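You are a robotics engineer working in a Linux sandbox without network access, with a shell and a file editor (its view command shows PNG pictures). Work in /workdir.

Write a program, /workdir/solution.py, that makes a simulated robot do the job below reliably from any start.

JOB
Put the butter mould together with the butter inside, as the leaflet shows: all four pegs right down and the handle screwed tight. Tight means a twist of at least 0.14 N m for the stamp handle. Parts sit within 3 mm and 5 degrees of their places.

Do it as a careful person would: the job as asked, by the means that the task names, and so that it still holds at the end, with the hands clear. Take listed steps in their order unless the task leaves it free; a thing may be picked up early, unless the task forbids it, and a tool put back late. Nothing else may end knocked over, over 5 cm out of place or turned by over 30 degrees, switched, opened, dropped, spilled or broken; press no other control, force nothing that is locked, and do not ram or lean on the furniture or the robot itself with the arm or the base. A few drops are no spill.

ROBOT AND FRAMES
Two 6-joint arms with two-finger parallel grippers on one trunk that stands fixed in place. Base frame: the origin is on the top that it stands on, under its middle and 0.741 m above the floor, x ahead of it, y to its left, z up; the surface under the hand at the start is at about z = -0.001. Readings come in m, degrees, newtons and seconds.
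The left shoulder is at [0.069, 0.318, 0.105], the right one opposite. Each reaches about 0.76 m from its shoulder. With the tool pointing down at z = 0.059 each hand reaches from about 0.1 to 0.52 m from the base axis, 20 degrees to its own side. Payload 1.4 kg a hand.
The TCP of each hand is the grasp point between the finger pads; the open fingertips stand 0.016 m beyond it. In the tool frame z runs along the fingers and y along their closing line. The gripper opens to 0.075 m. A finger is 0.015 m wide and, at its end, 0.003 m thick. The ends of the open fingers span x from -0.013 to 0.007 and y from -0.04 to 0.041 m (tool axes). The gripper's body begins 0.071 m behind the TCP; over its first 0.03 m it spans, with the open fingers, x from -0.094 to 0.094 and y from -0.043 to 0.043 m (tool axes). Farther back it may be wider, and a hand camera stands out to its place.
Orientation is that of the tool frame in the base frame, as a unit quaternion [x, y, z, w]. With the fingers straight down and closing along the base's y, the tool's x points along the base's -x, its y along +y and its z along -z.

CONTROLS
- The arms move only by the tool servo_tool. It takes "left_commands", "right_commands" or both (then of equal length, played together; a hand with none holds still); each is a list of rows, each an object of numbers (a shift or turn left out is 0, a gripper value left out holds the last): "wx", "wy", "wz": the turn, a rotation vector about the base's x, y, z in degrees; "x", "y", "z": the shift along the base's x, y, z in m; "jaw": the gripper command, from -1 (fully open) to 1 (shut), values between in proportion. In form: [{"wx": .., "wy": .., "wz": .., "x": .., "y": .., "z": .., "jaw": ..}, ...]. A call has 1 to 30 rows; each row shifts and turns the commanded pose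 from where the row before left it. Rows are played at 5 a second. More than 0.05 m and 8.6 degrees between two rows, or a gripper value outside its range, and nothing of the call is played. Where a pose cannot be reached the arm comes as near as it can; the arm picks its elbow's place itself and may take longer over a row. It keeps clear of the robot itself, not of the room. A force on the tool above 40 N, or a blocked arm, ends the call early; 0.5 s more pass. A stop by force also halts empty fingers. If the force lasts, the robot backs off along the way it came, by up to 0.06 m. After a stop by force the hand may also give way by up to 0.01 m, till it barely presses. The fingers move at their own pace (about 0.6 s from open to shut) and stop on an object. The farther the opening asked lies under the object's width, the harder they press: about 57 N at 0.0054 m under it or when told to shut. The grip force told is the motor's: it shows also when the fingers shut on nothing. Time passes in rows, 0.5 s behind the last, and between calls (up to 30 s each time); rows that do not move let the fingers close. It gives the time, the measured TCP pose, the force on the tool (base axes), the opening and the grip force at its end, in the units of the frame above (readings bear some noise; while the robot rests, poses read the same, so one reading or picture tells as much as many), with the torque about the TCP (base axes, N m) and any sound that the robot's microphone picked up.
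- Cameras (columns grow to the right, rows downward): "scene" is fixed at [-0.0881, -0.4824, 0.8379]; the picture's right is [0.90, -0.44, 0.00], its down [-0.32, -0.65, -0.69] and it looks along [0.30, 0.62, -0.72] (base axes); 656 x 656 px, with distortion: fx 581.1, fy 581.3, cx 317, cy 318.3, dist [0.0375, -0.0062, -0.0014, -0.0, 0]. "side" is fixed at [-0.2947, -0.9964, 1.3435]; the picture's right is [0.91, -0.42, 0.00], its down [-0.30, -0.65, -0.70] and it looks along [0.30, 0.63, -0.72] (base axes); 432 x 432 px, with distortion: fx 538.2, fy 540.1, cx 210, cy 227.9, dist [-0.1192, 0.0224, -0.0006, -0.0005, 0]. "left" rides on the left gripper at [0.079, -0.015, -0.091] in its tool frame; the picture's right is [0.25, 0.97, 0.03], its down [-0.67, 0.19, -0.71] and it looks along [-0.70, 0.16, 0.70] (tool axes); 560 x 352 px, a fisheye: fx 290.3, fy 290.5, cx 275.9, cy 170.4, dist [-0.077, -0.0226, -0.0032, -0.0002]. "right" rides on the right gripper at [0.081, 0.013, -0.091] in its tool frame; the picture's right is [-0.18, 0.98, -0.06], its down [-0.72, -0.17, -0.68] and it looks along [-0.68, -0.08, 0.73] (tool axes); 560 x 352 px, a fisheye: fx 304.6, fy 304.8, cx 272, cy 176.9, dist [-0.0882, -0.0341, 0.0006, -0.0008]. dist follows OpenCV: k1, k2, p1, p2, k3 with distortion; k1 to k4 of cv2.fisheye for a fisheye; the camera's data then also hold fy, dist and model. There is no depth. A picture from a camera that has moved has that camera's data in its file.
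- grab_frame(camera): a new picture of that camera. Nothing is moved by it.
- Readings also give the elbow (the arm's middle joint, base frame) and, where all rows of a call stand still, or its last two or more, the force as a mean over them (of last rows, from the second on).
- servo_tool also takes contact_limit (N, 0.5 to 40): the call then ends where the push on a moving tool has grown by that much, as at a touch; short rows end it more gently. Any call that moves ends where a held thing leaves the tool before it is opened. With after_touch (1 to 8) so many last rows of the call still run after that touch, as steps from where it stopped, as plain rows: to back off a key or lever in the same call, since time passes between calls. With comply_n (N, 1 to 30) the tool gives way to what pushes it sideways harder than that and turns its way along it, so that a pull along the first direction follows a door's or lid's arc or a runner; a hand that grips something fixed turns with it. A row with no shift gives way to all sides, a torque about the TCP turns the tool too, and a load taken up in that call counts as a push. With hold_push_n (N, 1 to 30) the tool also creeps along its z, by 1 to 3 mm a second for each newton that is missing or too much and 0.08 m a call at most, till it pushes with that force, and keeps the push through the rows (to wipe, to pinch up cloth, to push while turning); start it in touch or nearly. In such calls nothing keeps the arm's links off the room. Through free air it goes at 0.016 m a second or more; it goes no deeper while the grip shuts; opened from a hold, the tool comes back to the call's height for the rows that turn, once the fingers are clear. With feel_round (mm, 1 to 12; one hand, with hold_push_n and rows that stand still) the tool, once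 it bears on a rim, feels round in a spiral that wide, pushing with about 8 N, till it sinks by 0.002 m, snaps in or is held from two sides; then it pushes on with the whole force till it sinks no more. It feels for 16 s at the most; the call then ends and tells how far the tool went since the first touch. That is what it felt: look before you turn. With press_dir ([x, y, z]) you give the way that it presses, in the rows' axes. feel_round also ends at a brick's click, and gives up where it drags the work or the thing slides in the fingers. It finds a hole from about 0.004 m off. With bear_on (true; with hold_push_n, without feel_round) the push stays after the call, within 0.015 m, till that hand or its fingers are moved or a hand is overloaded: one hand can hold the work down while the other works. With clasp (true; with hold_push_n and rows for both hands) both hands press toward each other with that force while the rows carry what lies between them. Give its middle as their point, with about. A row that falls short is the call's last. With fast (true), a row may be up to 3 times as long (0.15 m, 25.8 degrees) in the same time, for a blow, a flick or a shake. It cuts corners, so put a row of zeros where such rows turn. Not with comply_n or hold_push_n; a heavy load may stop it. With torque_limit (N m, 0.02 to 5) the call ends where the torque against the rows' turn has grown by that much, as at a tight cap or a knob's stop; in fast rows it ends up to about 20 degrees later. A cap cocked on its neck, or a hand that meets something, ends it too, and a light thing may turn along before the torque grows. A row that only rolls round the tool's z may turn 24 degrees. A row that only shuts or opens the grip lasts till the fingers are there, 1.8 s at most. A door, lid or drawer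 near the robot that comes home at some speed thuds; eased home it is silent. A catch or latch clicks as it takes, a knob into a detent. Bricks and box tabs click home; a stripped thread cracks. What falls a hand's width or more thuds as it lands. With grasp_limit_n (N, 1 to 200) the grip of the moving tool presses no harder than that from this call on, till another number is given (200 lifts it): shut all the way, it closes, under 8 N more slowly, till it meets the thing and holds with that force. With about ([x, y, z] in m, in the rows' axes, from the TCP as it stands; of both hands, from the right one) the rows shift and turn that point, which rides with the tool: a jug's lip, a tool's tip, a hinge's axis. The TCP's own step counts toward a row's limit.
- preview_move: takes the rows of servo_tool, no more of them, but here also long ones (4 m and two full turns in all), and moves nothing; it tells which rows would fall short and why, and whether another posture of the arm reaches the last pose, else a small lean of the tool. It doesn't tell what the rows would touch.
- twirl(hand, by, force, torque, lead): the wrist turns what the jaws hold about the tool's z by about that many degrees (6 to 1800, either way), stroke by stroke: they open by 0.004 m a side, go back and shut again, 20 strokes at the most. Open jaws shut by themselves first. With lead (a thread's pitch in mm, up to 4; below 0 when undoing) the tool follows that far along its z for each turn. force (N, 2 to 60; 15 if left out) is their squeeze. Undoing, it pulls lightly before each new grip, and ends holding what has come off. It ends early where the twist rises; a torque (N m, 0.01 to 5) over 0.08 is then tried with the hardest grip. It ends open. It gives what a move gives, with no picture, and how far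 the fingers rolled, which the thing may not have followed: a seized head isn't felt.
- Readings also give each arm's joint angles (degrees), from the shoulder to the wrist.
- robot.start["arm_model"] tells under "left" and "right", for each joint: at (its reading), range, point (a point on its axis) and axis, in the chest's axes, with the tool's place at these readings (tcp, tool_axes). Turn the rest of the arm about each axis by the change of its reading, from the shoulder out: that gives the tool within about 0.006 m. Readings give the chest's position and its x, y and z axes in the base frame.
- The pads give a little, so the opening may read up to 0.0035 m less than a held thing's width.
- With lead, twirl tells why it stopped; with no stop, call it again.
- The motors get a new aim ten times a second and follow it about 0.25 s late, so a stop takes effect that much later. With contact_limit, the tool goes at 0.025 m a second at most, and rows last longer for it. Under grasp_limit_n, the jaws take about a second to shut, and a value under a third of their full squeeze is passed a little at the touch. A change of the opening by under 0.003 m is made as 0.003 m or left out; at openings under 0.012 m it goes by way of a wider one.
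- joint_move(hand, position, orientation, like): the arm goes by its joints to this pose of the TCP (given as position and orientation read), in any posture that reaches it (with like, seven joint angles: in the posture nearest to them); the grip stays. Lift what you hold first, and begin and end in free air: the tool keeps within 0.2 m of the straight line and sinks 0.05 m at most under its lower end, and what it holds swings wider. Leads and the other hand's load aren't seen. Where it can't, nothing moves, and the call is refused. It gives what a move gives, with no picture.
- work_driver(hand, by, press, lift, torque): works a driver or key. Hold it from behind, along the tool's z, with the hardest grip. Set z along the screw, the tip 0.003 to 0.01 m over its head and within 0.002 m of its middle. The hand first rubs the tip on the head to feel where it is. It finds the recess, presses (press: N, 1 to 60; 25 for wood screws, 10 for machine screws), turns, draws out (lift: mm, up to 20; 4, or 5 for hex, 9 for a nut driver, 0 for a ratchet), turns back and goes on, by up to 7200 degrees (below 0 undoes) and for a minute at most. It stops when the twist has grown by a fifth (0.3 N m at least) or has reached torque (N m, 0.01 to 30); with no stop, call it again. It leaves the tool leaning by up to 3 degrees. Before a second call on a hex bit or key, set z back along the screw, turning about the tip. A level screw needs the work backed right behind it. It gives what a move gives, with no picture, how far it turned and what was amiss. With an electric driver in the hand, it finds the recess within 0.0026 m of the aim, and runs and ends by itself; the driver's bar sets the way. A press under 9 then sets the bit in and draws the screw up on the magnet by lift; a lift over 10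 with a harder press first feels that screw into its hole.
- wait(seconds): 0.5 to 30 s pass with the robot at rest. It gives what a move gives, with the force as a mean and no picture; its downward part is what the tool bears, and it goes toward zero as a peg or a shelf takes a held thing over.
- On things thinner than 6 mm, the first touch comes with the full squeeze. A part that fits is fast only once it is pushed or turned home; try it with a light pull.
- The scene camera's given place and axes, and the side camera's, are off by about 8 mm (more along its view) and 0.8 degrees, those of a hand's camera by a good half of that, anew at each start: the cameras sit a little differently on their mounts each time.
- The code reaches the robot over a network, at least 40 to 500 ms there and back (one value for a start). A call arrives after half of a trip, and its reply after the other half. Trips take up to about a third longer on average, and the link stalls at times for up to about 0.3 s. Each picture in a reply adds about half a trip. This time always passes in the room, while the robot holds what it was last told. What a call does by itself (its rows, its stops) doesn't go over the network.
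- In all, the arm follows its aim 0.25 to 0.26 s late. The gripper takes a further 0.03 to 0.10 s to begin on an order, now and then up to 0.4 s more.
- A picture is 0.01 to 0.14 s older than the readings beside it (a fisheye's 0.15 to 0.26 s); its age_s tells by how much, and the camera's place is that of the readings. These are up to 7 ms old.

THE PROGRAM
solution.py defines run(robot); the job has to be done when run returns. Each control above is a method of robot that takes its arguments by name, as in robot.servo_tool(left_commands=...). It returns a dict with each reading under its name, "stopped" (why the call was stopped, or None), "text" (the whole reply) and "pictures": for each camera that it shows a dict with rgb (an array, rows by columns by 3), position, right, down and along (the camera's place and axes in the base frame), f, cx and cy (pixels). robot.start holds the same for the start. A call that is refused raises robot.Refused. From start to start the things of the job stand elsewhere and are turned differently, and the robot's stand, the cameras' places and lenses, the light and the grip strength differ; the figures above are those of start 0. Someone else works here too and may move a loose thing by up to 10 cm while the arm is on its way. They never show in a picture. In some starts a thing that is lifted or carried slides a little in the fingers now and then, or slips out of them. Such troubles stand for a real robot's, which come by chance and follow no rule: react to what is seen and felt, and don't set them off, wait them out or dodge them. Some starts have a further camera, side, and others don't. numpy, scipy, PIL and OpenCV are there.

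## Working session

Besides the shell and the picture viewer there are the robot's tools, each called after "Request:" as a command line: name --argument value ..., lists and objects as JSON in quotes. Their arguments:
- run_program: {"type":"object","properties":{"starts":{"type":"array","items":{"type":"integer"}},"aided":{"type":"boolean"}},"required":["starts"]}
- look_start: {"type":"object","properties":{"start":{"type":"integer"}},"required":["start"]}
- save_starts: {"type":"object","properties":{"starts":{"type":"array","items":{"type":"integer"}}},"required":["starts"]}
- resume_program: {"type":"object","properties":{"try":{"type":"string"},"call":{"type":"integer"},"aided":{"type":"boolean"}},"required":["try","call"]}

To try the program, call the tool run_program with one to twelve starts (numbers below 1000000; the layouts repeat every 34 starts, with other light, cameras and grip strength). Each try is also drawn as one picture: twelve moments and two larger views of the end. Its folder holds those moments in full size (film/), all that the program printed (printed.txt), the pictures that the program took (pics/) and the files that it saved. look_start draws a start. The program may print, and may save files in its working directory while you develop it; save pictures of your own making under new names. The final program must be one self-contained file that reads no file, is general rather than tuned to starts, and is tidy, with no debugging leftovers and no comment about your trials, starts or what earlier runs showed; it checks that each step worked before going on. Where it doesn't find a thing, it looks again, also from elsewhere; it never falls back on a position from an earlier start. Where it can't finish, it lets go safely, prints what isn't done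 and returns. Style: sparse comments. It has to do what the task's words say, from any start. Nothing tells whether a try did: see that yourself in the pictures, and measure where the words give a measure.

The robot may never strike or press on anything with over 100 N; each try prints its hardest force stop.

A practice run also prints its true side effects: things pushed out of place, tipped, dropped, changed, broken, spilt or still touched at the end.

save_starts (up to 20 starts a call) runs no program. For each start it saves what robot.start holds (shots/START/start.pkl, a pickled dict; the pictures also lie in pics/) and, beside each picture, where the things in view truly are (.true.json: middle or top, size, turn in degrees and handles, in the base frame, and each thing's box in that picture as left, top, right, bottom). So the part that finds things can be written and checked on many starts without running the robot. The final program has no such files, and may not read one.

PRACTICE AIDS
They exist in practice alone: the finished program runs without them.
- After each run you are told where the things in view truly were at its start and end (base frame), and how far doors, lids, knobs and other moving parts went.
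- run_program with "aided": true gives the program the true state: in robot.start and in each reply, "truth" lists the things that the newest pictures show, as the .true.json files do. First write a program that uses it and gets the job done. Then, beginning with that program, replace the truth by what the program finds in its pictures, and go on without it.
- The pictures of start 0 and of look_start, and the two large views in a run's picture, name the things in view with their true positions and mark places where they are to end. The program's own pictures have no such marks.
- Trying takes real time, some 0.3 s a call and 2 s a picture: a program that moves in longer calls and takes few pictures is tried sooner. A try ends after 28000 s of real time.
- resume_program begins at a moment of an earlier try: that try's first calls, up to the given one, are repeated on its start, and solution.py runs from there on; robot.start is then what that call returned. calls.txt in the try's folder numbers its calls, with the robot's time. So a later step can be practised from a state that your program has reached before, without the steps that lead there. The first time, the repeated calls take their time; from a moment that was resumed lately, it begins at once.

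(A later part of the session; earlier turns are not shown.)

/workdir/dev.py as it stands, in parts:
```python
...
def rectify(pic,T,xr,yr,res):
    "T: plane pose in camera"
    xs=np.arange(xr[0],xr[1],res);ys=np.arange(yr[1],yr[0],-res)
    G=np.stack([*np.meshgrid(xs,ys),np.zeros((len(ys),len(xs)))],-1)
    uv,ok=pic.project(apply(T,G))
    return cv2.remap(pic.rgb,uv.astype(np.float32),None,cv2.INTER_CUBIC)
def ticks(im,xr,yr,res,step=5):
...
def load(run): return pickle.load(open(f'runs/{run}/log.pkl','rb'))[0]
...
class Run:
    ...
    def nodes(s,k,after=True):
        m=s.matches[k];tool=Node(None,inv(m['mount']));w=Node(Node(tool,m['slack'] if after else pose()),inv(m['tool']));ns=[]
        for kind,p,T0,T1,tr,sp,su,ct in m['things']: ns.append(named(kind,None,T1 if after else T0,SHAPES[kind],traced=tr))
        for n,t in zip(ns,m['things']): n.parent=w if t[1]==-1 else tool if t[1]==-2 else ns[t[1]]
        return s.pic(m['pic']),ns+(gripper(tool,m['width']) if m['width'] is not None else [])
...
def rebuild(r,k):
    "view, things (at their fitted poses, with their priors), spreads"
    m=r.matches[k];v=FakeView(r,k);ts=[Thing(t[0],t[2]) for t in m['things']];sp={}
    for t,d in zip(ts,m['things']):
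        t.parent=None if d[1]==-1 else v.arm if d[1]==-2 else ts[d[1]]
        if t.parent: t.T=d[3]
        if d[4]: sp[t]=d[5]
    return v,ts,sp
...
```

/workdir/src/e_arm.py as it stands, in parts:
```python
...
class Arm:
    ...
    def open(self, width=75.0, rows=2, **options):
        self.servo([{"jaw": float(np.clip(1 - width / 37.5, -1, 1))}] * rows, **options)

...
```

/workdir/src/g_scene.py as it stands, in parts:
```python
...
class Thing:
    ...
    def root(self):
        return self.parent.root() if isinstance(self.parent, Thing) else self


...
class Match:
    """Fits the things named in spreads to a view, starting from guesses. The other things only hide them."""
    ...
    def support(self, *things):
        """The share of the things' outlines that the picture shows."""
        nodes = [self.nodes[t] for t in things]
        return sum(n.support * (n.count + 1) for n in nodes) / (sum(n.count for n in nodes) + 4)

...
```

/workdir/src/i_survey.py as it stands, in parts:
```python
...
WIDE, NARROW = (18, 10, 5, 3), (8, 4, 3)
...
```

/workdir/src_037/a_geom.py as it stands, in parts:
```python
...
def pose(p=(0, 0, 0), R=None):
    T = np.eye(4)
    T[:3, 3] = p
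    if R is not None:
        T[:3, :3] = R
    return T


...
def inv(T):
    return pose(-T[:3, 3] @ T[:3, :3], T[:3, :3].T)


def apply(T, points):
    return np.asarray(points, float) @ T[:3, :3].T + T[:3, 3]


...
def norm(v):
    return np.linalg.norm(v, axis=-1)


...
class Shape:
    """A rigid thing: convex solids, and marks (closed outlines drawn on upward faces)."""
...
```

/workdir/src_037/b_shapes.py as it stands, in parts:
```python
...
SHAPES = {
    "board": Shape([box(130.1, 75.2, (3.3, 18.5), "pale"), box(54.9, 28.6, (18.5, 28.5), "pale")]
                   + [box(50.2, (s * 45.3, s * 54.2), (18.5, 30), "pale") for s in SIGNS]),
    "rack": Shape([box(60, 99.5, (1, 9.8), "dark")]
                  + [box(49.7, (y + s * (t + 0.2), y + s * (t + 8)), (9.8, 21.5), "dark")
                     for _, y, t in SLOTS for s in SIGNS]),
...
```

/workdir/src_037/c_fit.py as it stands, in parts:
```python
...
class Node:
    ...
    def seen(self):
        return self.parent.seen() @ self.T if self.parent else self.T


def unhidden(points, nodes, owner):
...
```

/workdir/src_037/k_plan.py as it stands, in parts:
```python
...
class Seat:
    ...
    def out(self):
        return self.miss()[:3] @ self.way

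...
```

View /workdir/pics/m.png

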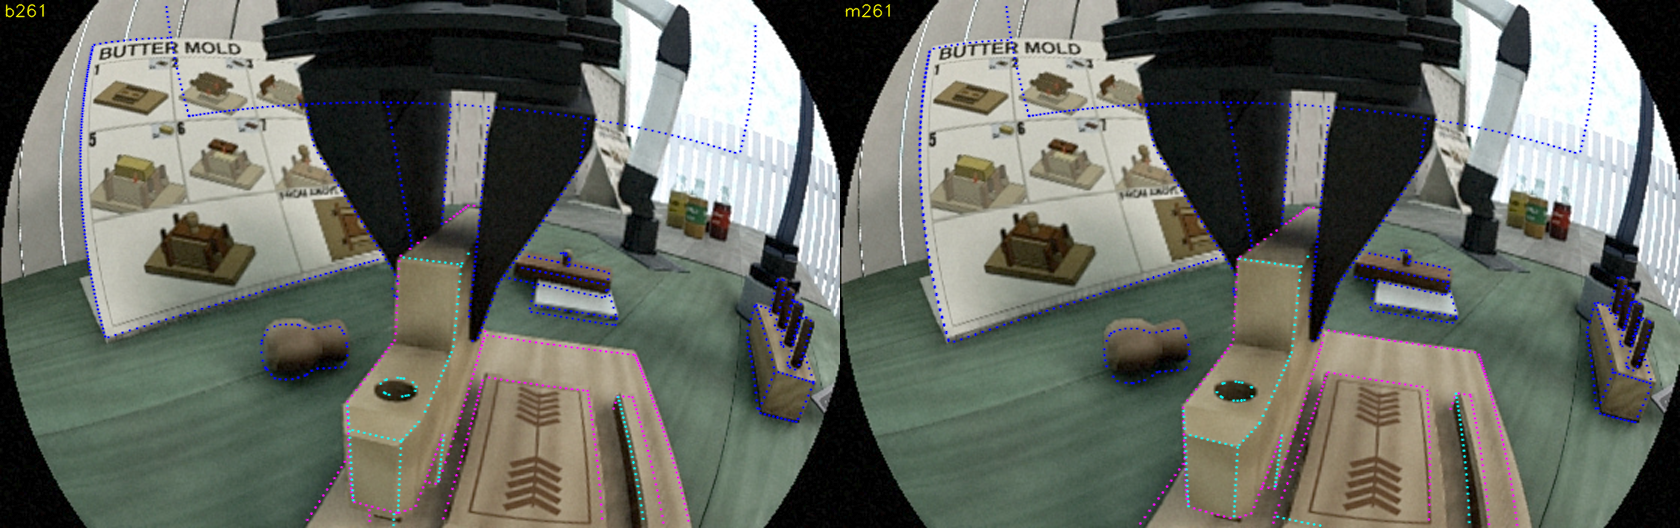

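```bash
cd /workdir && grep -n "class Shape" -A48 src/a_geom.py | cut -c1-170; cat > t98.py <<'E'
from dev import *
ims=[]
for name in ('039_start355','039_start349','039_start351','039_start353','039_start356','039_start347'):
    r=Run(name)
    for k,m in enumerate(r.matches[:70]):
        i=[i for i,t in enumerate(m['things']) if t[0]=='board' and t[4] and t[6]>.85]
        if i and m['doubt']==(12,4):
            pic,ns=r.nodes(k);T=ns[i[0]].seen()
            if unhidden(apply(T,[(x,y,30) for x in(-55,0,55) for y in(-28,28)]),ns,ns[i[0]]).all(): ims.append(rectify(pic,T@pose(Z*28.6),(-62,62),(-35,35),.125).astype(float))
A=np.mean(ims,0);A=(A+A[::-1,::-1])/2;print(len(ims))
cv2.imwrite('pics/m.png',ticks(A.astype(np.uint8),(-62,62),(-35,35),.125)[...,::-1])
g=A.mean(-1);py=g[:,300:700].mean(1);px=np.r_[g[110:150],g[-150:-110]].mean(0)
print('y',[(round(35-i/8,1),int(py[i])) for i in range(30,110,5)]);print('x',[(round(62-i/8,1),int(px[i])) for i in range(35,115,5)])
E
python3 t98.py
```

```text
132:class Shape:
133-    """A rigid thing: convex solids, and marks (closed outlines drawn on upward faces)."""
134-
135-    def __init__(self, solids, marks=()):
136-        self.solids = solids
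137-        self.ends = np.vstack([s.points[s.ends] for s in solids]
138-                              + [np.stack([m, np.roll(m, 1, 0)], 1) for m in marks])
139-        self.sides = np.vstack([s.sides for s in solids] + [np.tile(Z, (len(m), 2, 1)) for m in marks])
140-        bend = (self.sides[:, 0] * self.sides[:, 1]).sum(1)
141-        self.mark = bend > 1 - 1e-9
142-        self.sharp = (bend < 0.5) | self.mark
143-        self.points = np.vstack([s.points for s in solids])
144-        self.centre = (self.points.min(0) + self.points.max(0)) / 2
145-        self.radius = norm(self.points - self.centre).max()
146-        rim = np.vstack([self.points, self.ends.mean(1)])
147-        self.outposts = rim[np.unique((rim / 12).round(), axis=0, return_index=True)[1]]
148-
149-    def distance(self, points):
150-        return np.min([s.distance(points) for s in self.solids], 0)
151-
152-    def gap(self, points):
153-        """Like distance, but closer to the truth round corners."""
154-        boxes = [norm(points - points.clip(s.points.min(0), s.points.max(0))) for s in self.solids]
155-        planes = [s.distance(points) for s in self.solids]
156-        return np.where(np.greater(planes, 0), np.maximum(boxes, planes), planes).min(0)
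157-
158-    def hides(self, eye, points, grow):
159-        return np.any([s.hides(eye, points, grow) for s in self.solids], 0)
160-
161-    def edges(self, eye, step):
162-        """Points on the edges seen from eye, step radians apart: place, normal, whether on an outline."""
163-        a, b = self.ends[:, 0], self.ends[:, 1]
164-        front = np.einsum("eki,ei->ek", self.sides, eye - a) > 0
165-        outline = front[:, 0] != front[:, 1]
166-        span = norm(unit(a - eye) - unit(b - eye)) * (outline | front[:, 0] & self.sharp)
167-        total = np.cumsum(span)
168-        at = np.arange(step / 2, total[-1], step)
169-        e = np.searchsorted(total, at)
170-        points = b[e] + (a - b)[e] * ((total[e] - at) / span[e])[:, None]
171-        u, v = self.sides[e, 0], self.sides[e, 1]
172-        normals = unit(np.cross(points - eye, (b - a)[e]))
173-        normals *= np.where((normals * (u + v)).sum(1) < 0, -1, 1)[:, None]
174-        past = unit(u - v) * 0.3
175-        seam = np.minimum(self.distance(points + past), self.distance(points - past)) < -0.01
176-        keep = ~seam & ~self.hides(eye, points, -0.05)
177-        return points[keep], normals[keep], outline[e][keep], e[keep]
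178-
179-
180-class Picture:
55
y [(31.2, 64), (30.6, 66), (30.0, 73), (29.4, 88), (28.8, 106), (28.1, 123), (27.5, 135), (26.9, 143), (26.2, 147), (25.6, 148), (25.0, 148), (24.4, 147), (23.8, 143), (23.1, 136), (22.5, 129), (21.9, 126)]
x [(57.6, 115), (57.0, 112), (56.4, 111), (55.8, 115), (55.1, 125), (54.5, 137), (53.9, 147), (53.2, 152), (52.6, 155), (52.0, 156), (51.4, 156), (50.8, 155), (50.1, 154), (49.5, 152), (48.9, 148), (48.2, 143)]
```

View /workdir/pics/m.png

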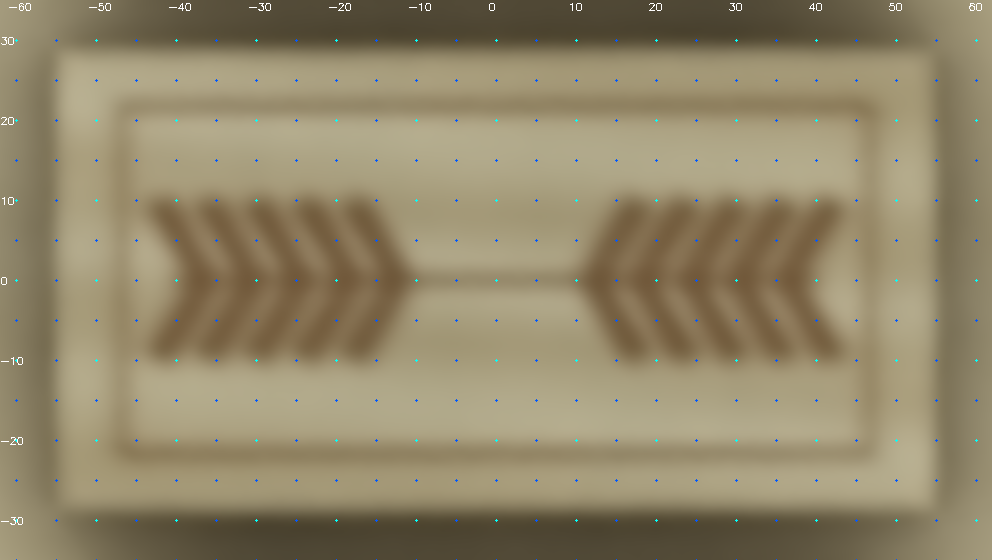

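```bash
cd /workdir && cat > t99.py <<'E'
from dev import *
from multiprocessing import Pool
if not os.path.exists('wcases.pkl'):
  C=[]
  for d in sorted(glob.glob('runs/03[3-9]*')):
    try: r=Run(d[5:])
    except Exception: continue
    seen=set()
    for k,m in enumerate(r.matches):
        if m['reaches']!=WIDE or m['pic'] in seen: continue
        seen.add(m['pic']);tr=[t for t in m['things'] if t[4] and t[1]!=-2]
        s=sum(t[6]*t[7] for t in tr)/(sum(t[7] for t in tr)+4)
        if any(t[0]=='board' for t in tr) and any(u['name']=='mould board' for u in r.pics[m['pic']]['truth'] or []) and (s<.75 or len(tr)<3 and k%2): C.append((d[5:],k,dict(m,pic=0),r.pics[m['pic']]))
  pickle.dump(C,open('wcases.pkl','wb'))
C=pickle.load(open('wcases.pkl','rb'));B0=SHAPES['board']
rect=lambda x,y:np.array([(x,y,28.6),(-x,y,28.6),(-x,-y,28.6),(x,-y,28.6)])
B1=Shape(B0.solids,[rect(47+d,21.9+d) for d in(-.9,.9)])
def one(c):
    run,k,m,pic=c;out=[]
    for B,reaches in ((B0,WIDE),(B0,NARROW),(B1,WIDE),(B1,NARROW)):
        SHAPES['board']=B
        r=Run.__new__(Run);r.matches=[m];r.pics=[pic];v,ts,sp=rebuild(r,0);board=next(t for t in ts if t.kind=='board')
        M=Match(v,ts,sp,m['doubt'],reaches);out.append(np.r_[M.support(*[t for t in sp if t.root() is board]),inv(M.nodes[board].seen())[:3,3]])
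    return np.array(out)
with Pool(2) as P: O=np.array(P.map(one,C))
print(len(O),O[:,:,0].mean(0).round(3))
for c,o in zip(C,O):
    d=norm(o[:,1:]-o[o[:,0].argmax(),1:])
    if d.max()>3.5: print(c[0],c[1],o[:,0],d.round(1))
E
export OMP_NUM_THREADS=1 OPENBLAS_NUM_THREADS=1; time python3 t99.py
```

```text
128 [0.77 0.78 0.78 0.78]
033_start319 3829 [0.52 0.46 0.51 0.49] [0.  5.3 2.5 6.1]
033_start319 4035 [0.49 0.5  0.48 0.49] [0.4 0.  7.1 7.1]
033_start324 265 [0.33 0.44 0.29 0.42] [6.5 0.  3.8 0.3]
033_start326 1371 [0.7  0.69 0.71 0.68] [2.3 4.9 0.  1.4]
039_start353 265 [0.84 0.84 0.81 0.8 ] [ 0.   0.1 10.5 10.5]
039_start355 261 [0.53 0.8  0.8  0.8 ] [14.2  0.9  0.   0. ]
039_start355 268 [0.61 0.56 0.82 0.82] [16.5 14.7  0.   0.2]
039_start355 275 [0.65 0.83 0.86 0.86] [13.4  1.   0.1  0. ]
039_start355 282 [0.6  0.59 0.8  0.48] [15.5 15.4  0.  18.2]
039_start355 367 [0.76 0.35 0.82 0.42] [11.6 16.9  0.  13.5]
real	0m24.399s
user	0m41.588s
sys	0m0.918s
```

```bash
cd /workdir && ls && cat src/i_survey.py
```

```text
R0.pkl
R1.pkl
a.txt
b.txt
bcases.pkl
build.py
cal.pkl
cases.pkl
col.pkl
col2.pkl
d0.txt
d1.txt
dev.py
drops.pkl
drops.py
dry.py
dryall.sh
dv.sh
e1.py
e19.py
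e2.py
e20.py
e21.py
e22.py
e23.py
e24.py
e25.py
e26.py
e27.py
e28.py
e29.py
e3.py
e30.py
e31.py
e32.py
e33.py
e34.py
e35.py
e36.py
e37.py
e38.py
ed.py
edit1.py
edit2.py
edit3.py
edit4.py
edit5.py
edit6.py
edit7.py
edit8.py
edit9.py
final_026.py
hist.py
kcases.pkl
kin0.py
lay.py
look.py
mont.py
mv.py
par.pkl
pics
pk.py
runs
shots
show.py
slides.pkl
slides2.pkl
slides3.pkl
slidesb.pkl
sm.sh
solution.py
src
src_015
src_016
src_018
src_019
src_022
src_025
src_027
src_029
src_030
src_035
src_037
start0
sum.sh
t1.py
t10.py
t11.py
t12.py
t13.py
t14.py
t14b.py
t15.py
t15b.py
t16.py
t17.py
t18.py
t19.py
t2.py
t20.py
t21.py
t22.py
t23.py
t24.py
t25.py
t26.py
t27.py
t28.py
t29.py
t3.py
t30.py
t31.py
t32.py
t33.py
t34.py
t35.py
t36.py
t37.py
t38.py
t39.py
t4.py
t40.py
t41.py
t42.py
t43.py
t44.py
t45.py
t46.py
t47.py
t48.py
t49.py
t5.py
t50.py
t51.py
t52.py
t53.py
t54.py
t55.py
t56.py
t57.py
t58.py
t59.py
t6.py
t60.py
t61.py
t62.py
t63.py
t64.py
t65.py
t66.py
t67.py
t68.py
t69.py
t7.py
t70.py
t71.py
t72.py
t73.py
t74.py
t75.py
t76.py
t77.py
t78.py
t79.py
t8.py
t80.py
t81.py
t82.py
t83.py
t84.py
t85.py
t86.py
t86b.py
t87.py
t88.py
t89.py
t9.py
t90.py
t91.py
t92.py
t93.py
t94.py
t95.py
t96.py
t97.py
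t98.py
t99.py
tr.py
tr2.py
wcases.pkl
why.py
x10.py
x11.py
x12.py
x13.py
x14.py


# ---------------------------------------------------------------- looking round

TABLE = np.array([(x, y) for x in range(50, 810, 150) for y in range(-750, 760, 150)])
GROUND = np.mgrid[-200:900:12, -900:900:12, 0:1].T[0]
HAUNTS = np.array([(x, y, 15) for x in range(60, 620, 180) for y in range(-630, 640, 180)])
YAWS = {"leaflet": range(0, 360, 12), "board": range(0, 180, 10), "rack": range(0, 360, 10), "jar": [0],
        "peg holder": range(0, 180, 10), "handle": range(0, 360, 20), "peg": range(0, 360, 15)}
FIXED, RAW, TUNED = (5, 0.5), (8, 3), (1.5, 0.4)  # how far off a camera's pose may be
WIDE, NARROW = (18, 10, 5, 3), (8, 4, 3)
IN_HAND = np.array([1.2, 0.4, 0.8, 0.7, 2, 0.7])  # how a part may lie between the pads
SURER = {"peg": 0.6, "butter": (1, 0.25, 1, 0.3, 1, 0.3)}

# The poses in which a part rests on a level face.
RESTS = {
    "long side": [pose()],
    "end piece": [pose()],
    "peg": [pose(Z * 7) @ turn(Y * 90) @ pose(-Z * 34)],
    "butter": [pose()],
    "stamp": [pose()],
    "handle": [pose(Z * 16.2) @ turn(Y * 85) @ pose(-Z * 25), pose()],
}


def slides(*ranges):
    """Moves of a part between the pads: sideways, downward, and tipping."""
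    return np.array([pose(PAD + (x, 0, z), rot(Y * tilt)) @ pose(-PAD) for x, z, tilt in itertools.product(*ranges)])


# Where less than a share of a held part's outline is seen, some slides are tried. They have to show so much more of it.
PLATE_SLIDES = [(0.9, slides([0], range(-7, 29, 7), [0]), 0.05),
                (0.78, slides(range(-16, 17, 8), (-4, 4, 12), range(-36, 37, 12)), 0.1)]
SLIDES = [(0.6, slides((0, -5, 5), (0, 7, 14), (0, -12, 12)), 0.17), (0.42, slides((0, -5, 5), (0, 6), (-24, 24, -36, 36)), 0.17)]


def tumbles(part, height):
    """The ways in which a part may have come to lie or lean on something so high, as turns about its middle."""
    if part.kind in ("peg", "handle"):
        angles = [(0, pitch, yaw) for pitch in range(0, 181, 22)
                  for yaw in np.linspace(0, 360, int(1 + 26 * np.sin(pitch * RAD)), endpoint=False)]
    else:
        angles = itertools.product(range(0, 360 if part.kind == "stamp" else 180, 30), (0, -20, 20, -50, 50, 90), range(0, 180, 12))
    corners = part.shape.points - part.shape.centre
    return [pose(Z * (height - (corners @ R[2]).min() - part.shape.centre[2]), R) for R in attitudes(angles)]


def toppled(shape, T):
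    """The pose turned about the middle, so that the face under the middle lies level."""
    planes, centre = Solid(shape.points).planes, apply(T, shape.centre)
    face = T[:3, :3] @ planes[(planes[:, :3] @ T[2, :3] / (planes @ np.r_[shape.centre, 1])).argmax(), :3]
    return pose(centre, rot(unit(np.cross(Z, face)) * angle(face, -Z))) @ pose(-centre) @ T


def assemblage(kind):
    """A thing as it rests on the table, with what it holds."""
    root = Thing(kind, pose())
    if kind == "rack":
        return [root] + [Thing(plate, pose((0, y, 10)), root, (4, 0.6, 0.3, 2, 0.3, 0.7)) for plate, y, _ in SLOTS]
    if kind == "peg holder":
        return [root] + [Thing("peg", pose((x, 0, 6)), root, (0.7, 0.7, 0.3, 1.2, 1.2, 0)) for x in (-69, -23, 23, 69)]
    return [root]


def strays(family):
    """The ways in which one plate may stand elsewhere in the rack: in its slot, or in a gap beside it."""
    return [{plate: pose((0, at, 10))} for plate, (_, y, _) in zip(family[1:], SLOTS) for at in (y - 26, y, y + 26)
            if family[0].kind == "rack" and abs(at) < 80 and abs(at - plate.T[1, 3]) > 13]


def around(point):
    return point[:2] + np.array(list(itertools.product((-65, 65), repeat=2)))


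def leeway(root, shift, yaw):
    """A loose part may lie on something. What was found level stays so, but close views tell the butter's tilt."""
    give = min(shift, 3) * (root.kind in RESTS)
    tilt = give * (abs(root.T[2, :3]).max() < 0.9999 or root.kind == "butter" and shift < 10)
    return shift, shift, give, tilt, tilt, yaw


class Lookout(Scene):
    def __init__(self, robot):
        super().__init__(robot)
        self.tuned = []
        self.board = None
        balls = [arm.balls(arm.q[None], arm.width) for arm in self.arms]
        rings = [ring(r + 20, 0) + c for centres, radii in balls for c, r in zip(centres[0], radii)]
        self.ground = np.vstack(rings + [ring(125, 0) + foot for foot in FOOT.values()])[:, :2]

    def doubt(self, view):
        return FIXED if not view.arm else TUNED if view.arm in self.tuned else RAW

    def make_way(self, arm):
        if not self.other(arm).held:
            self.park(self.other(arm))

    def note_table(self, view):
        """Widens the known part of the table by what a view shows. Beyond it there may be a wall."""
        share, inside = view.picture.sample(paint_shares(view)["table"].astype(np.float32), apply(inv(view.eye()), GROUND))
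        seen = inside & (share > 0.7) & (unit(view.eye()[:3, 3] - GROUND)[..., 2] > 0.3)
        self.ground = np.vstack([self.ground, GROUND[cv2.erode(seen.astype(np.uint8), np.ones((3, 3))) > 0, :2]])
        self.walls = ConvexHull(self.ground).equations
        return view

    def sweep(self):
        """Pictures of the whole table, from high above it and from the fixed cameras."""
        def roomy(q):
            return self.clearance(arm, q[None], 75)[0] > 10

        views = []
        for camera, data in self.robot.start["pictures"].items():
            self.note_table(View(data, self.arms, next((a for a in self.arms if a.hand == camera), None)))
        for arm in self.arms:
            arm.parking = TUCKED + arm.q * (1, 0, 0, 0, 0, 1)
            arm.follow([arm.parking])
            self.note_table(self.view(arm.hand))
        for arm in self.arms:
            for swing, width in ((-65, 75), (-25, 8), (15, 75), (55, 30)):
                postures = TUCKED + arm.outward * np.array([(swing - less, 0, 0, 0, 30, -90) for less in (0, 15, 30)])
                for q in list(filter(roomy, postures))[:1]:
                    arm.open(width)
                    self.travel(arm, q)
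                    views.append(self.note_table(self.view(arm.hand)))
            arm.open()
            arm.parking = next(filter(roomy, TUCKED + np.outer(range(65, -11, -15), np.eye(6)[0]) * arm.outward), arm.parking)
            log("parking", arm.parking, len(views))  #DEV
            self.park(arm)
        return views + [self.note_table(self.view(camera)) for camera in self.robot.start["pictures"] if camera not in HANDS]

    def fit_mount(self, arm, views):
        """Corrects the hand camera's place by where it sees the fingers."""
        def tools(mount, reaches):
            for view in views:
                nodes = gripper(Node(None, inv(mount), spread=(4, 0.2)), view.width, traced=True)
                fit(view.picture, nodes, reaches)
                yield nodes[2].support + nodes[3].support, nodes[0]

        best = max(tools(arm.mount, (30, 20, 10, 5, 3)), key=first)[1].T
        shifts = [offset(best, tool.T) for _, tool in tools(inv(best), (5, 3, 3))]
        arm.mount = inv(best @ twist(np.median(shifts, 0)))

    def face(self, point, near, slant=0, steep=1.0):
        """Turns a hand's camera on a point from a new place, the line of sight changed by slant. Gives the arm, or None."""
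        def sameness(q):
            before, after = (arm.place(np.array([arm.q, q])) @ arm.mount)[:, :3, 3] - point
            return abs(angle(before, after) - slant) + angle(after, Z) / 4 if slant else abs(norm(q - arm.q) - 40)

        for arm in sorted(self.tuned or self.arms, key=lambda a: (not a.held, norm(FOOT[a.hand] - point))):
            self.make_way(arm)
            if not arm.held and arm.width < 70:
                arm.open()
            for q in sorted(self.viewpoints(arm, point, near, 12 + 3 * slant, steep), key=sameness):
                if self.route(arm, q, 40) is not None:
                    self.travel(arm, q, 40)
                    return arm
        return None

    def glimpse(self, point, near, slant=0):
        arm = self.face(point, near, slant)
        return [self.view(arm.hand)] if arm else []

    def find(self, views, family, spots, least, yaws=None):
        """Moves the family to where the views show it best. Tells whether they do."""
        root, others = family[0], [t for t in self.things if t not in family]
        before, leads = root.T, []
        turns = [turn(Z * yaw) for yaw in yaws or YAWS.get(root.kind, range(0, 180, 12))]
        for view, root.T in itertools.product(views, RESTS.get(root.kind, [before])):
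            leads += [(score, move @ root.T, view) for score, move in proposals(view, family, others, spots, turns)[:3]]
        best = None
        top = (0, 0)  #DEV
        for score, root.T, view in sorted(leads, key=first, reverse=True)[:12]:
            for stray in [{}] + strays(family):
                spreads = {**dict.fromkeys(family), **dict.fromkeys(stray, (6, 3, 0, 0, 0, 1)), root: leeway(root, 15, 8)}
                match = Match(view, others + family, spreads, self.doubt(view), (14, 8, 5, 3), stray)
                total = score + match.support(*family) - 0.05 * len(stray)
                top = max(top, (score, total - score), key=sum)  #DEV
                if total > least:
                    least, best, strayed = total, match, stray
        root.T = before
        if best:
            best.accept()
            for plate in strayed:
                plate.rest(root, plate.T, (4, 1.5, 0.3, 1, 0.3, 1.5))
        log("find", root.kind, bool(best), "%.2f+%.2f" % top, root.centre(), best and best.view.arm and best.view.arm.hand, error(root), [round(t.T[1, 3]) for t in family[1:] if t.kind in PLATES] or "")  #DEV
        return best is not None

    def confirm(self, family, yaws=None):
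        """Tells whether a closer view shows the family at the same place."""
        root = family[0]
        for slant in (0, 35, 35):
            before = root.centre()
            views = self.glimpse(before, 190 + root.shape.radius, slant)
            if self.find(views, family, [before[:2]], 1.2, yaws) and norm(root.centre() - before) < 35:
                return True
        return False

    def hunt(self, family, points, yaws=None):
        """Looks at one point after the other until the family is found."""
        return any(self.find(self.glimpse(point, 250 + family[0].shape.radius), family, around(point), 1.2, yaws)
                   and self.confirm(family, yaws) for point in points)

    def align(self, view, others):
        """Corrects a view by the things that it shows, and marks where it has none of their edges."""
        spreads = {t: t.spread if t.parent else leeway(t, 1.5, 0.6) for t in others if t.kind not in ("leaflet", "jar")}
        match = Match(view, others, spreads, TUNED, NARROW)
        view.slack = match.tool() @ inv(view.unslacked())
        view.strange = np.ones(view.picture.rgb.shape[:2], np.float32)
        for node in filter(lambda node: node.shape, match.shapes):
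            u, v = view.picture.project(trace(view.picture, node, match.shapes, 1.0)[0])[0].round().astype(int).T
            view.strange[v, u] = 0
        view.strange = cv2.erode(view.strange, np.ones((3, 3)))

    def grounded(self, part, T, view):
        """The pose moved along the line of sight until the part touches something."""
        depths = np.arange(-60, 31)
        shifts = np.outer(depths, unit(apply(T, part.shape.centre) - view.eye()[:3, 3]))
        gaps = self.distance(apply(T, part.shape.outposts) + shifts[:, None], [part]).min(1)
        return pose(shifts[(abs(gaps) + abs(depths) / 6).argmin()]) @ T

    def leads(self, view, part, point):
        """The likeliest poses of a fallen part near a point, not all of them at one place."""
        def ray(T):
            return unit(apply(T, part.shape.centre) - view.eye()[:3, 3])

        others, leads, found = [t for t in self.things if t is not part], [], []
        for spots, height in ((around(point), 8), ([self.board.centre()[:2]], 84)):
            if norm(spots[0] - point[:2]) < 200:
                found += proposals(view, [Thing(part.kind, pose())], others, spots, tumbles(part, height), view.strange)
        for _, T in sorted(found, key=first, reverse=True)[:300]:
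            if len(leads) < 24 and sum(norm(ray(T) - ray(lead)) < 0.1 for lead in leads) < 10:
                leads.append(self.grounded(part, T, view))
        return leads

    def weigh(self, views, part, T, lying=False):
        """Fits a guess at a part's pose to one view after the other. Gives its merit, how many views show it, and the pose."""
        if lying:
            T = self.grounded(part, toppled(part.shape, T), views[0])
        scatter, matches = np.diag(np.square(level(12, 12, 0.01 if lying else 12))), []
        least = scatter / 150
        for view, reaches in [(view, (12, 6, 3)) for view in views] + [(view, (4, 3)) for view in views]:
            matches.append(Match(view, self.things, {part: scatter}, (2.5, 0.4), reaches, {part: T}))
            T, pivot = matches[-1].pose(part), matches[-1].nodes[part].parent
            axes = np.kron(np.eye(2), pivot.T[:3, :3])
            scatter = axes @ pivot.scatter @ axes.T + least
        matches = matches[len(views):]
        counts = np.array([match.nodes[part].count for match in matches])
        merit = counts @ [match.merit(part) for match in matches] / (counts.sum() + 4) + 0.06 * lying
        afloat = abs(self.distance(apply(T, part.shape.outposts), [part]).min()) * (norm(offset(part.origin, T)[:5]) > 6)
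        return merit - np.clip(afloat - 4, 0, 5) / 50, sum(match.support(part) > 0.5 for match in matches), T

    def recover(self, part, point):
        """Tells whether two views agree on a loose part near a point, however it lies."""
        views, guesses = [], [part.origin]
        for near in (260, 190, 190, 220):
            views = self.glimpse(point, near + part.shape.radius, 35) + views[:1]
            if not views:
                break
            self.align(views[0], [t for t in self.things if t is not part])
            fits = sorted((self.weigh(views, part, T) for T in guesses + self.leads(views[0], part, point)), key=first)
            merit, shown, T = max(fits + [self.weigh(views, part, T, True) for *_, T in fits[-4:]], key=first)
            point, guesses = apply(T, part.shape.centre), [part.origin, T]
            log("recover", part.kind, "%.2f" % merit, shown, point, round(angle(T[:3, 2], Z)), error(Thing(part.kind, T)))  #DEV
            if merit < 0.6:
                break
            if merit > 0.72 and shown == 2:
                part.rest(None, T)
                return True
        return False

    def seek(self, root):
        """Finds a thing again that was moved or has fallen."""
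        last = root.centre() * (1, 1, 0) + Z * 20
        points = [last] * 3 + sorted(HAUNTS, key=lambda point: norm(point - last))
        if root.kind in RESTS:
            found = any(self.recover(root, point) for point in points[1:10] + points)
        else:
            found = self.hunt(self.family(root), points, range(-40, 41, 8))
        if not found:
            raise Trouble(f"the {root.kind} is not to be found")

    def discover(self, views, kind):
        family = assemblage(kind)
        if not (self.find(views, family, TABLE, 1.15) and self.confirm(family) or self.hunt(family, sorted(HAUNTS, key=norm) * 2)):
            raise Trouble(f"the {kind} is not to be found")
        self.things += family
        return family[0]

    def sight_board(self, arm, reaches):
        """The readings, the tool's pose as seen from the board, and its weights. None if the board is not seen."""
        view, board = self.view(arm.hand), self.board
        match = Match(view, self.things, {board: None}, (12, 4), reaches)
        if match.support(board) < 0.65:
            if not self.find([view], [board], around(board.centre()), 1.35, range(-40, 41, 8)):
                return None
            match = Match(view, self.things, {board: None}, (12, 4), (6, 3))
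        scatter = match.slack.scatter + np.diag([0.4] * 3 + [0.15] * 3) ** 2
        return view.read, view.way, inv(board.T) @ match.tool(), np.linalg.inv(np.linalg.cholesky(scatter))

    def tune(self, arm):
        """Learns the arm's errors from views of the board. Two odd views in a row mean that the board was moved."""
        board, known = self.board, self.board.T
        self.make_way(arm)
        postures = self.viewpoints(arm, board.centre(), 235, 300)
        postures = postures[np.argsort(-postures[:, 1])[:max((postures[:, 1] > -32).sum(), 60)]]
        sightings, used, odd = [], [], 0
        for _ in range(min(28, len(postures))):
            apart = norm((postures[:, None] - (used or [np.median(postures, 0)])) / (1, 1, 1, 1, 1, 2.5)).min(1)
            used.append(postures[apart.argmax() if used else apart.argmin()])
            path, before = self.route(arm, used[-1], 50), board.centre()
            if path is None or not arm.follow(path):
                continue
            sighting = self.sight_board(arm, (40, 25, 12, 6, 3, 3)[min(len(sightings), 2):])
            if not sighting:
                continue
            sightings = sightings * bool(norm(board.centre() - before) < 15) + [sighting]
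            placed, misfits = arm.calibrate(sightings, board.T, 25)
            log("tune", arm.hand, misfits, placed[:3, 3], arm.errors[0])  #DEV
            odd = (odd + 1) * (misfits[-1] >= max(misfits.max(), 5))
            if misfits.max() > 5 and len(sightings) > 1:
                del sightings[misfits.argmax()]
                if odd == 2:
                    sightings, odd = [sighting], 0
                placed, _ = arm.calibrate(sightings, board.T, 25)
            board.T = placed
            if len(sightings) == 8:
                break
        if len(sightings) > 5:
            if self.tuned and norm(offset(known, board.T)) < 14:
                board.T, _ = arm.calibrate(sightings, known, 0.5)
            self.tuned.append(arm)

    def survey(self):
        views = self.sweep()
        for arm in self.arms:
            self.fit_mount(arm, [view for view in views if view.arm is arm])
        for kind in ("leaflet", "jar", "tile"):
            family = assemblage(kind)
            self.things += family * self.find(views, family, TABLE, 1.25)
        behind = next((t.T[:2, 1] for t in self.things if t.kind == "leaflet"), X[:2])  # the leaflet has its back to the wall
        self.walls = self.walls[self.walls[:, :2] @ behind > 0.7]
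        self.board = self.discover(views, "board")
        for arm in sorted(self.arms, key=lambda a: norm(FOOT[a.hand] - self.board.centre())):
            self.tune(arm)
        if not self.tuned:
            raise Trouble("no hand sees the board well enough")
        for thing in self.things[:-1]:
            self.find(views, [thing], [thing.centre()[:2]], 1.25)
        for kind in ("rack", "peg holder", "butter", "stamp", "handle"):
            self.discover(views, kind)
        self.unknown = 0

    def look(self, arm, root, wide=False, loose=()):
        """Updates a thing, what stands on it and what the hand holds from a new picture."""
        view, family, held = self.view(arm.hand), self.family(root), arm.held
        spreads = {t: t.spread for t in family + self.family(held) if t.spread is not None}
        if root:
            spreads[root] = leeway(root, 6, 3) if wide else leeway(root, 1.5, 0.6)
        spreads.update(loose)
        match = Match(view, self.things, spreads, TUNED, WIDE if wide else NARROW)
        log("look", "%.2f" % match.support(*family), "slack", offset(pose(), match.slack.T), *["| %s %.2f/%d %s" % (t.kind, match.support(t), match.nodes[t].count, offset(t.T, match.pose(t))) for t in spreads if t is root or t is held or t in loose])  #DEV
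        if root and match.support(*family) < 0.5:
            raise Lost(root)
        match.accept()
        arm.slack = view.slack
        if held:
            carried = held.kind in PLATES and np.ndim(held.spread) == 1
            plumb = pose(PAD, rot(Y * heading(-arm.world()[2, 2::-2]))) @ pose(-PAD)
            for enough, moves, margin in PLATE_SLIDES if carried else SLIDES:
                margin += 0 if carried else 5 / (match.nodes[held].count + 5)
                self.refit(match, held, plumb @ moves @ inv(plumb) @ held.T, IN_HAND * (3, 1, 4, 1, 3, 1), enough, margin)
            arm.blind = (arm.blind + 1) * (match.support(held) < 0.42)
            if arm.blind:
                raise Lost(held)
        return match

    def refit(self, match, part, guesses, spread, enough, margin):
        """Unless a match shows enough of a part, moves the part to a guess that the picture shows clearly better."""
        if match.support(part) < enough:
            best = max((Match(match.view, self.things, {part: spread}, None, (12, 6, 3), {part: T}) for T in guesses),
                       key=lambda other: other.support(part))
            log("slide? %s %.2f -> %.2f" % (part.kind, match.support(part), best.support(part)), offset(part.T, best.pose(part)), "TAKEN" * int(best.support(part) > max(match.support(part) + margin, 0.55)))  #DEV
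            if best.support(part) > max(match.support(part) + margin, 0.55):
                part.rest(part.parent, best.pose(part), 1.5 * np.array(part.spread))
                match.nodes[part] = best.nodes[part]
```

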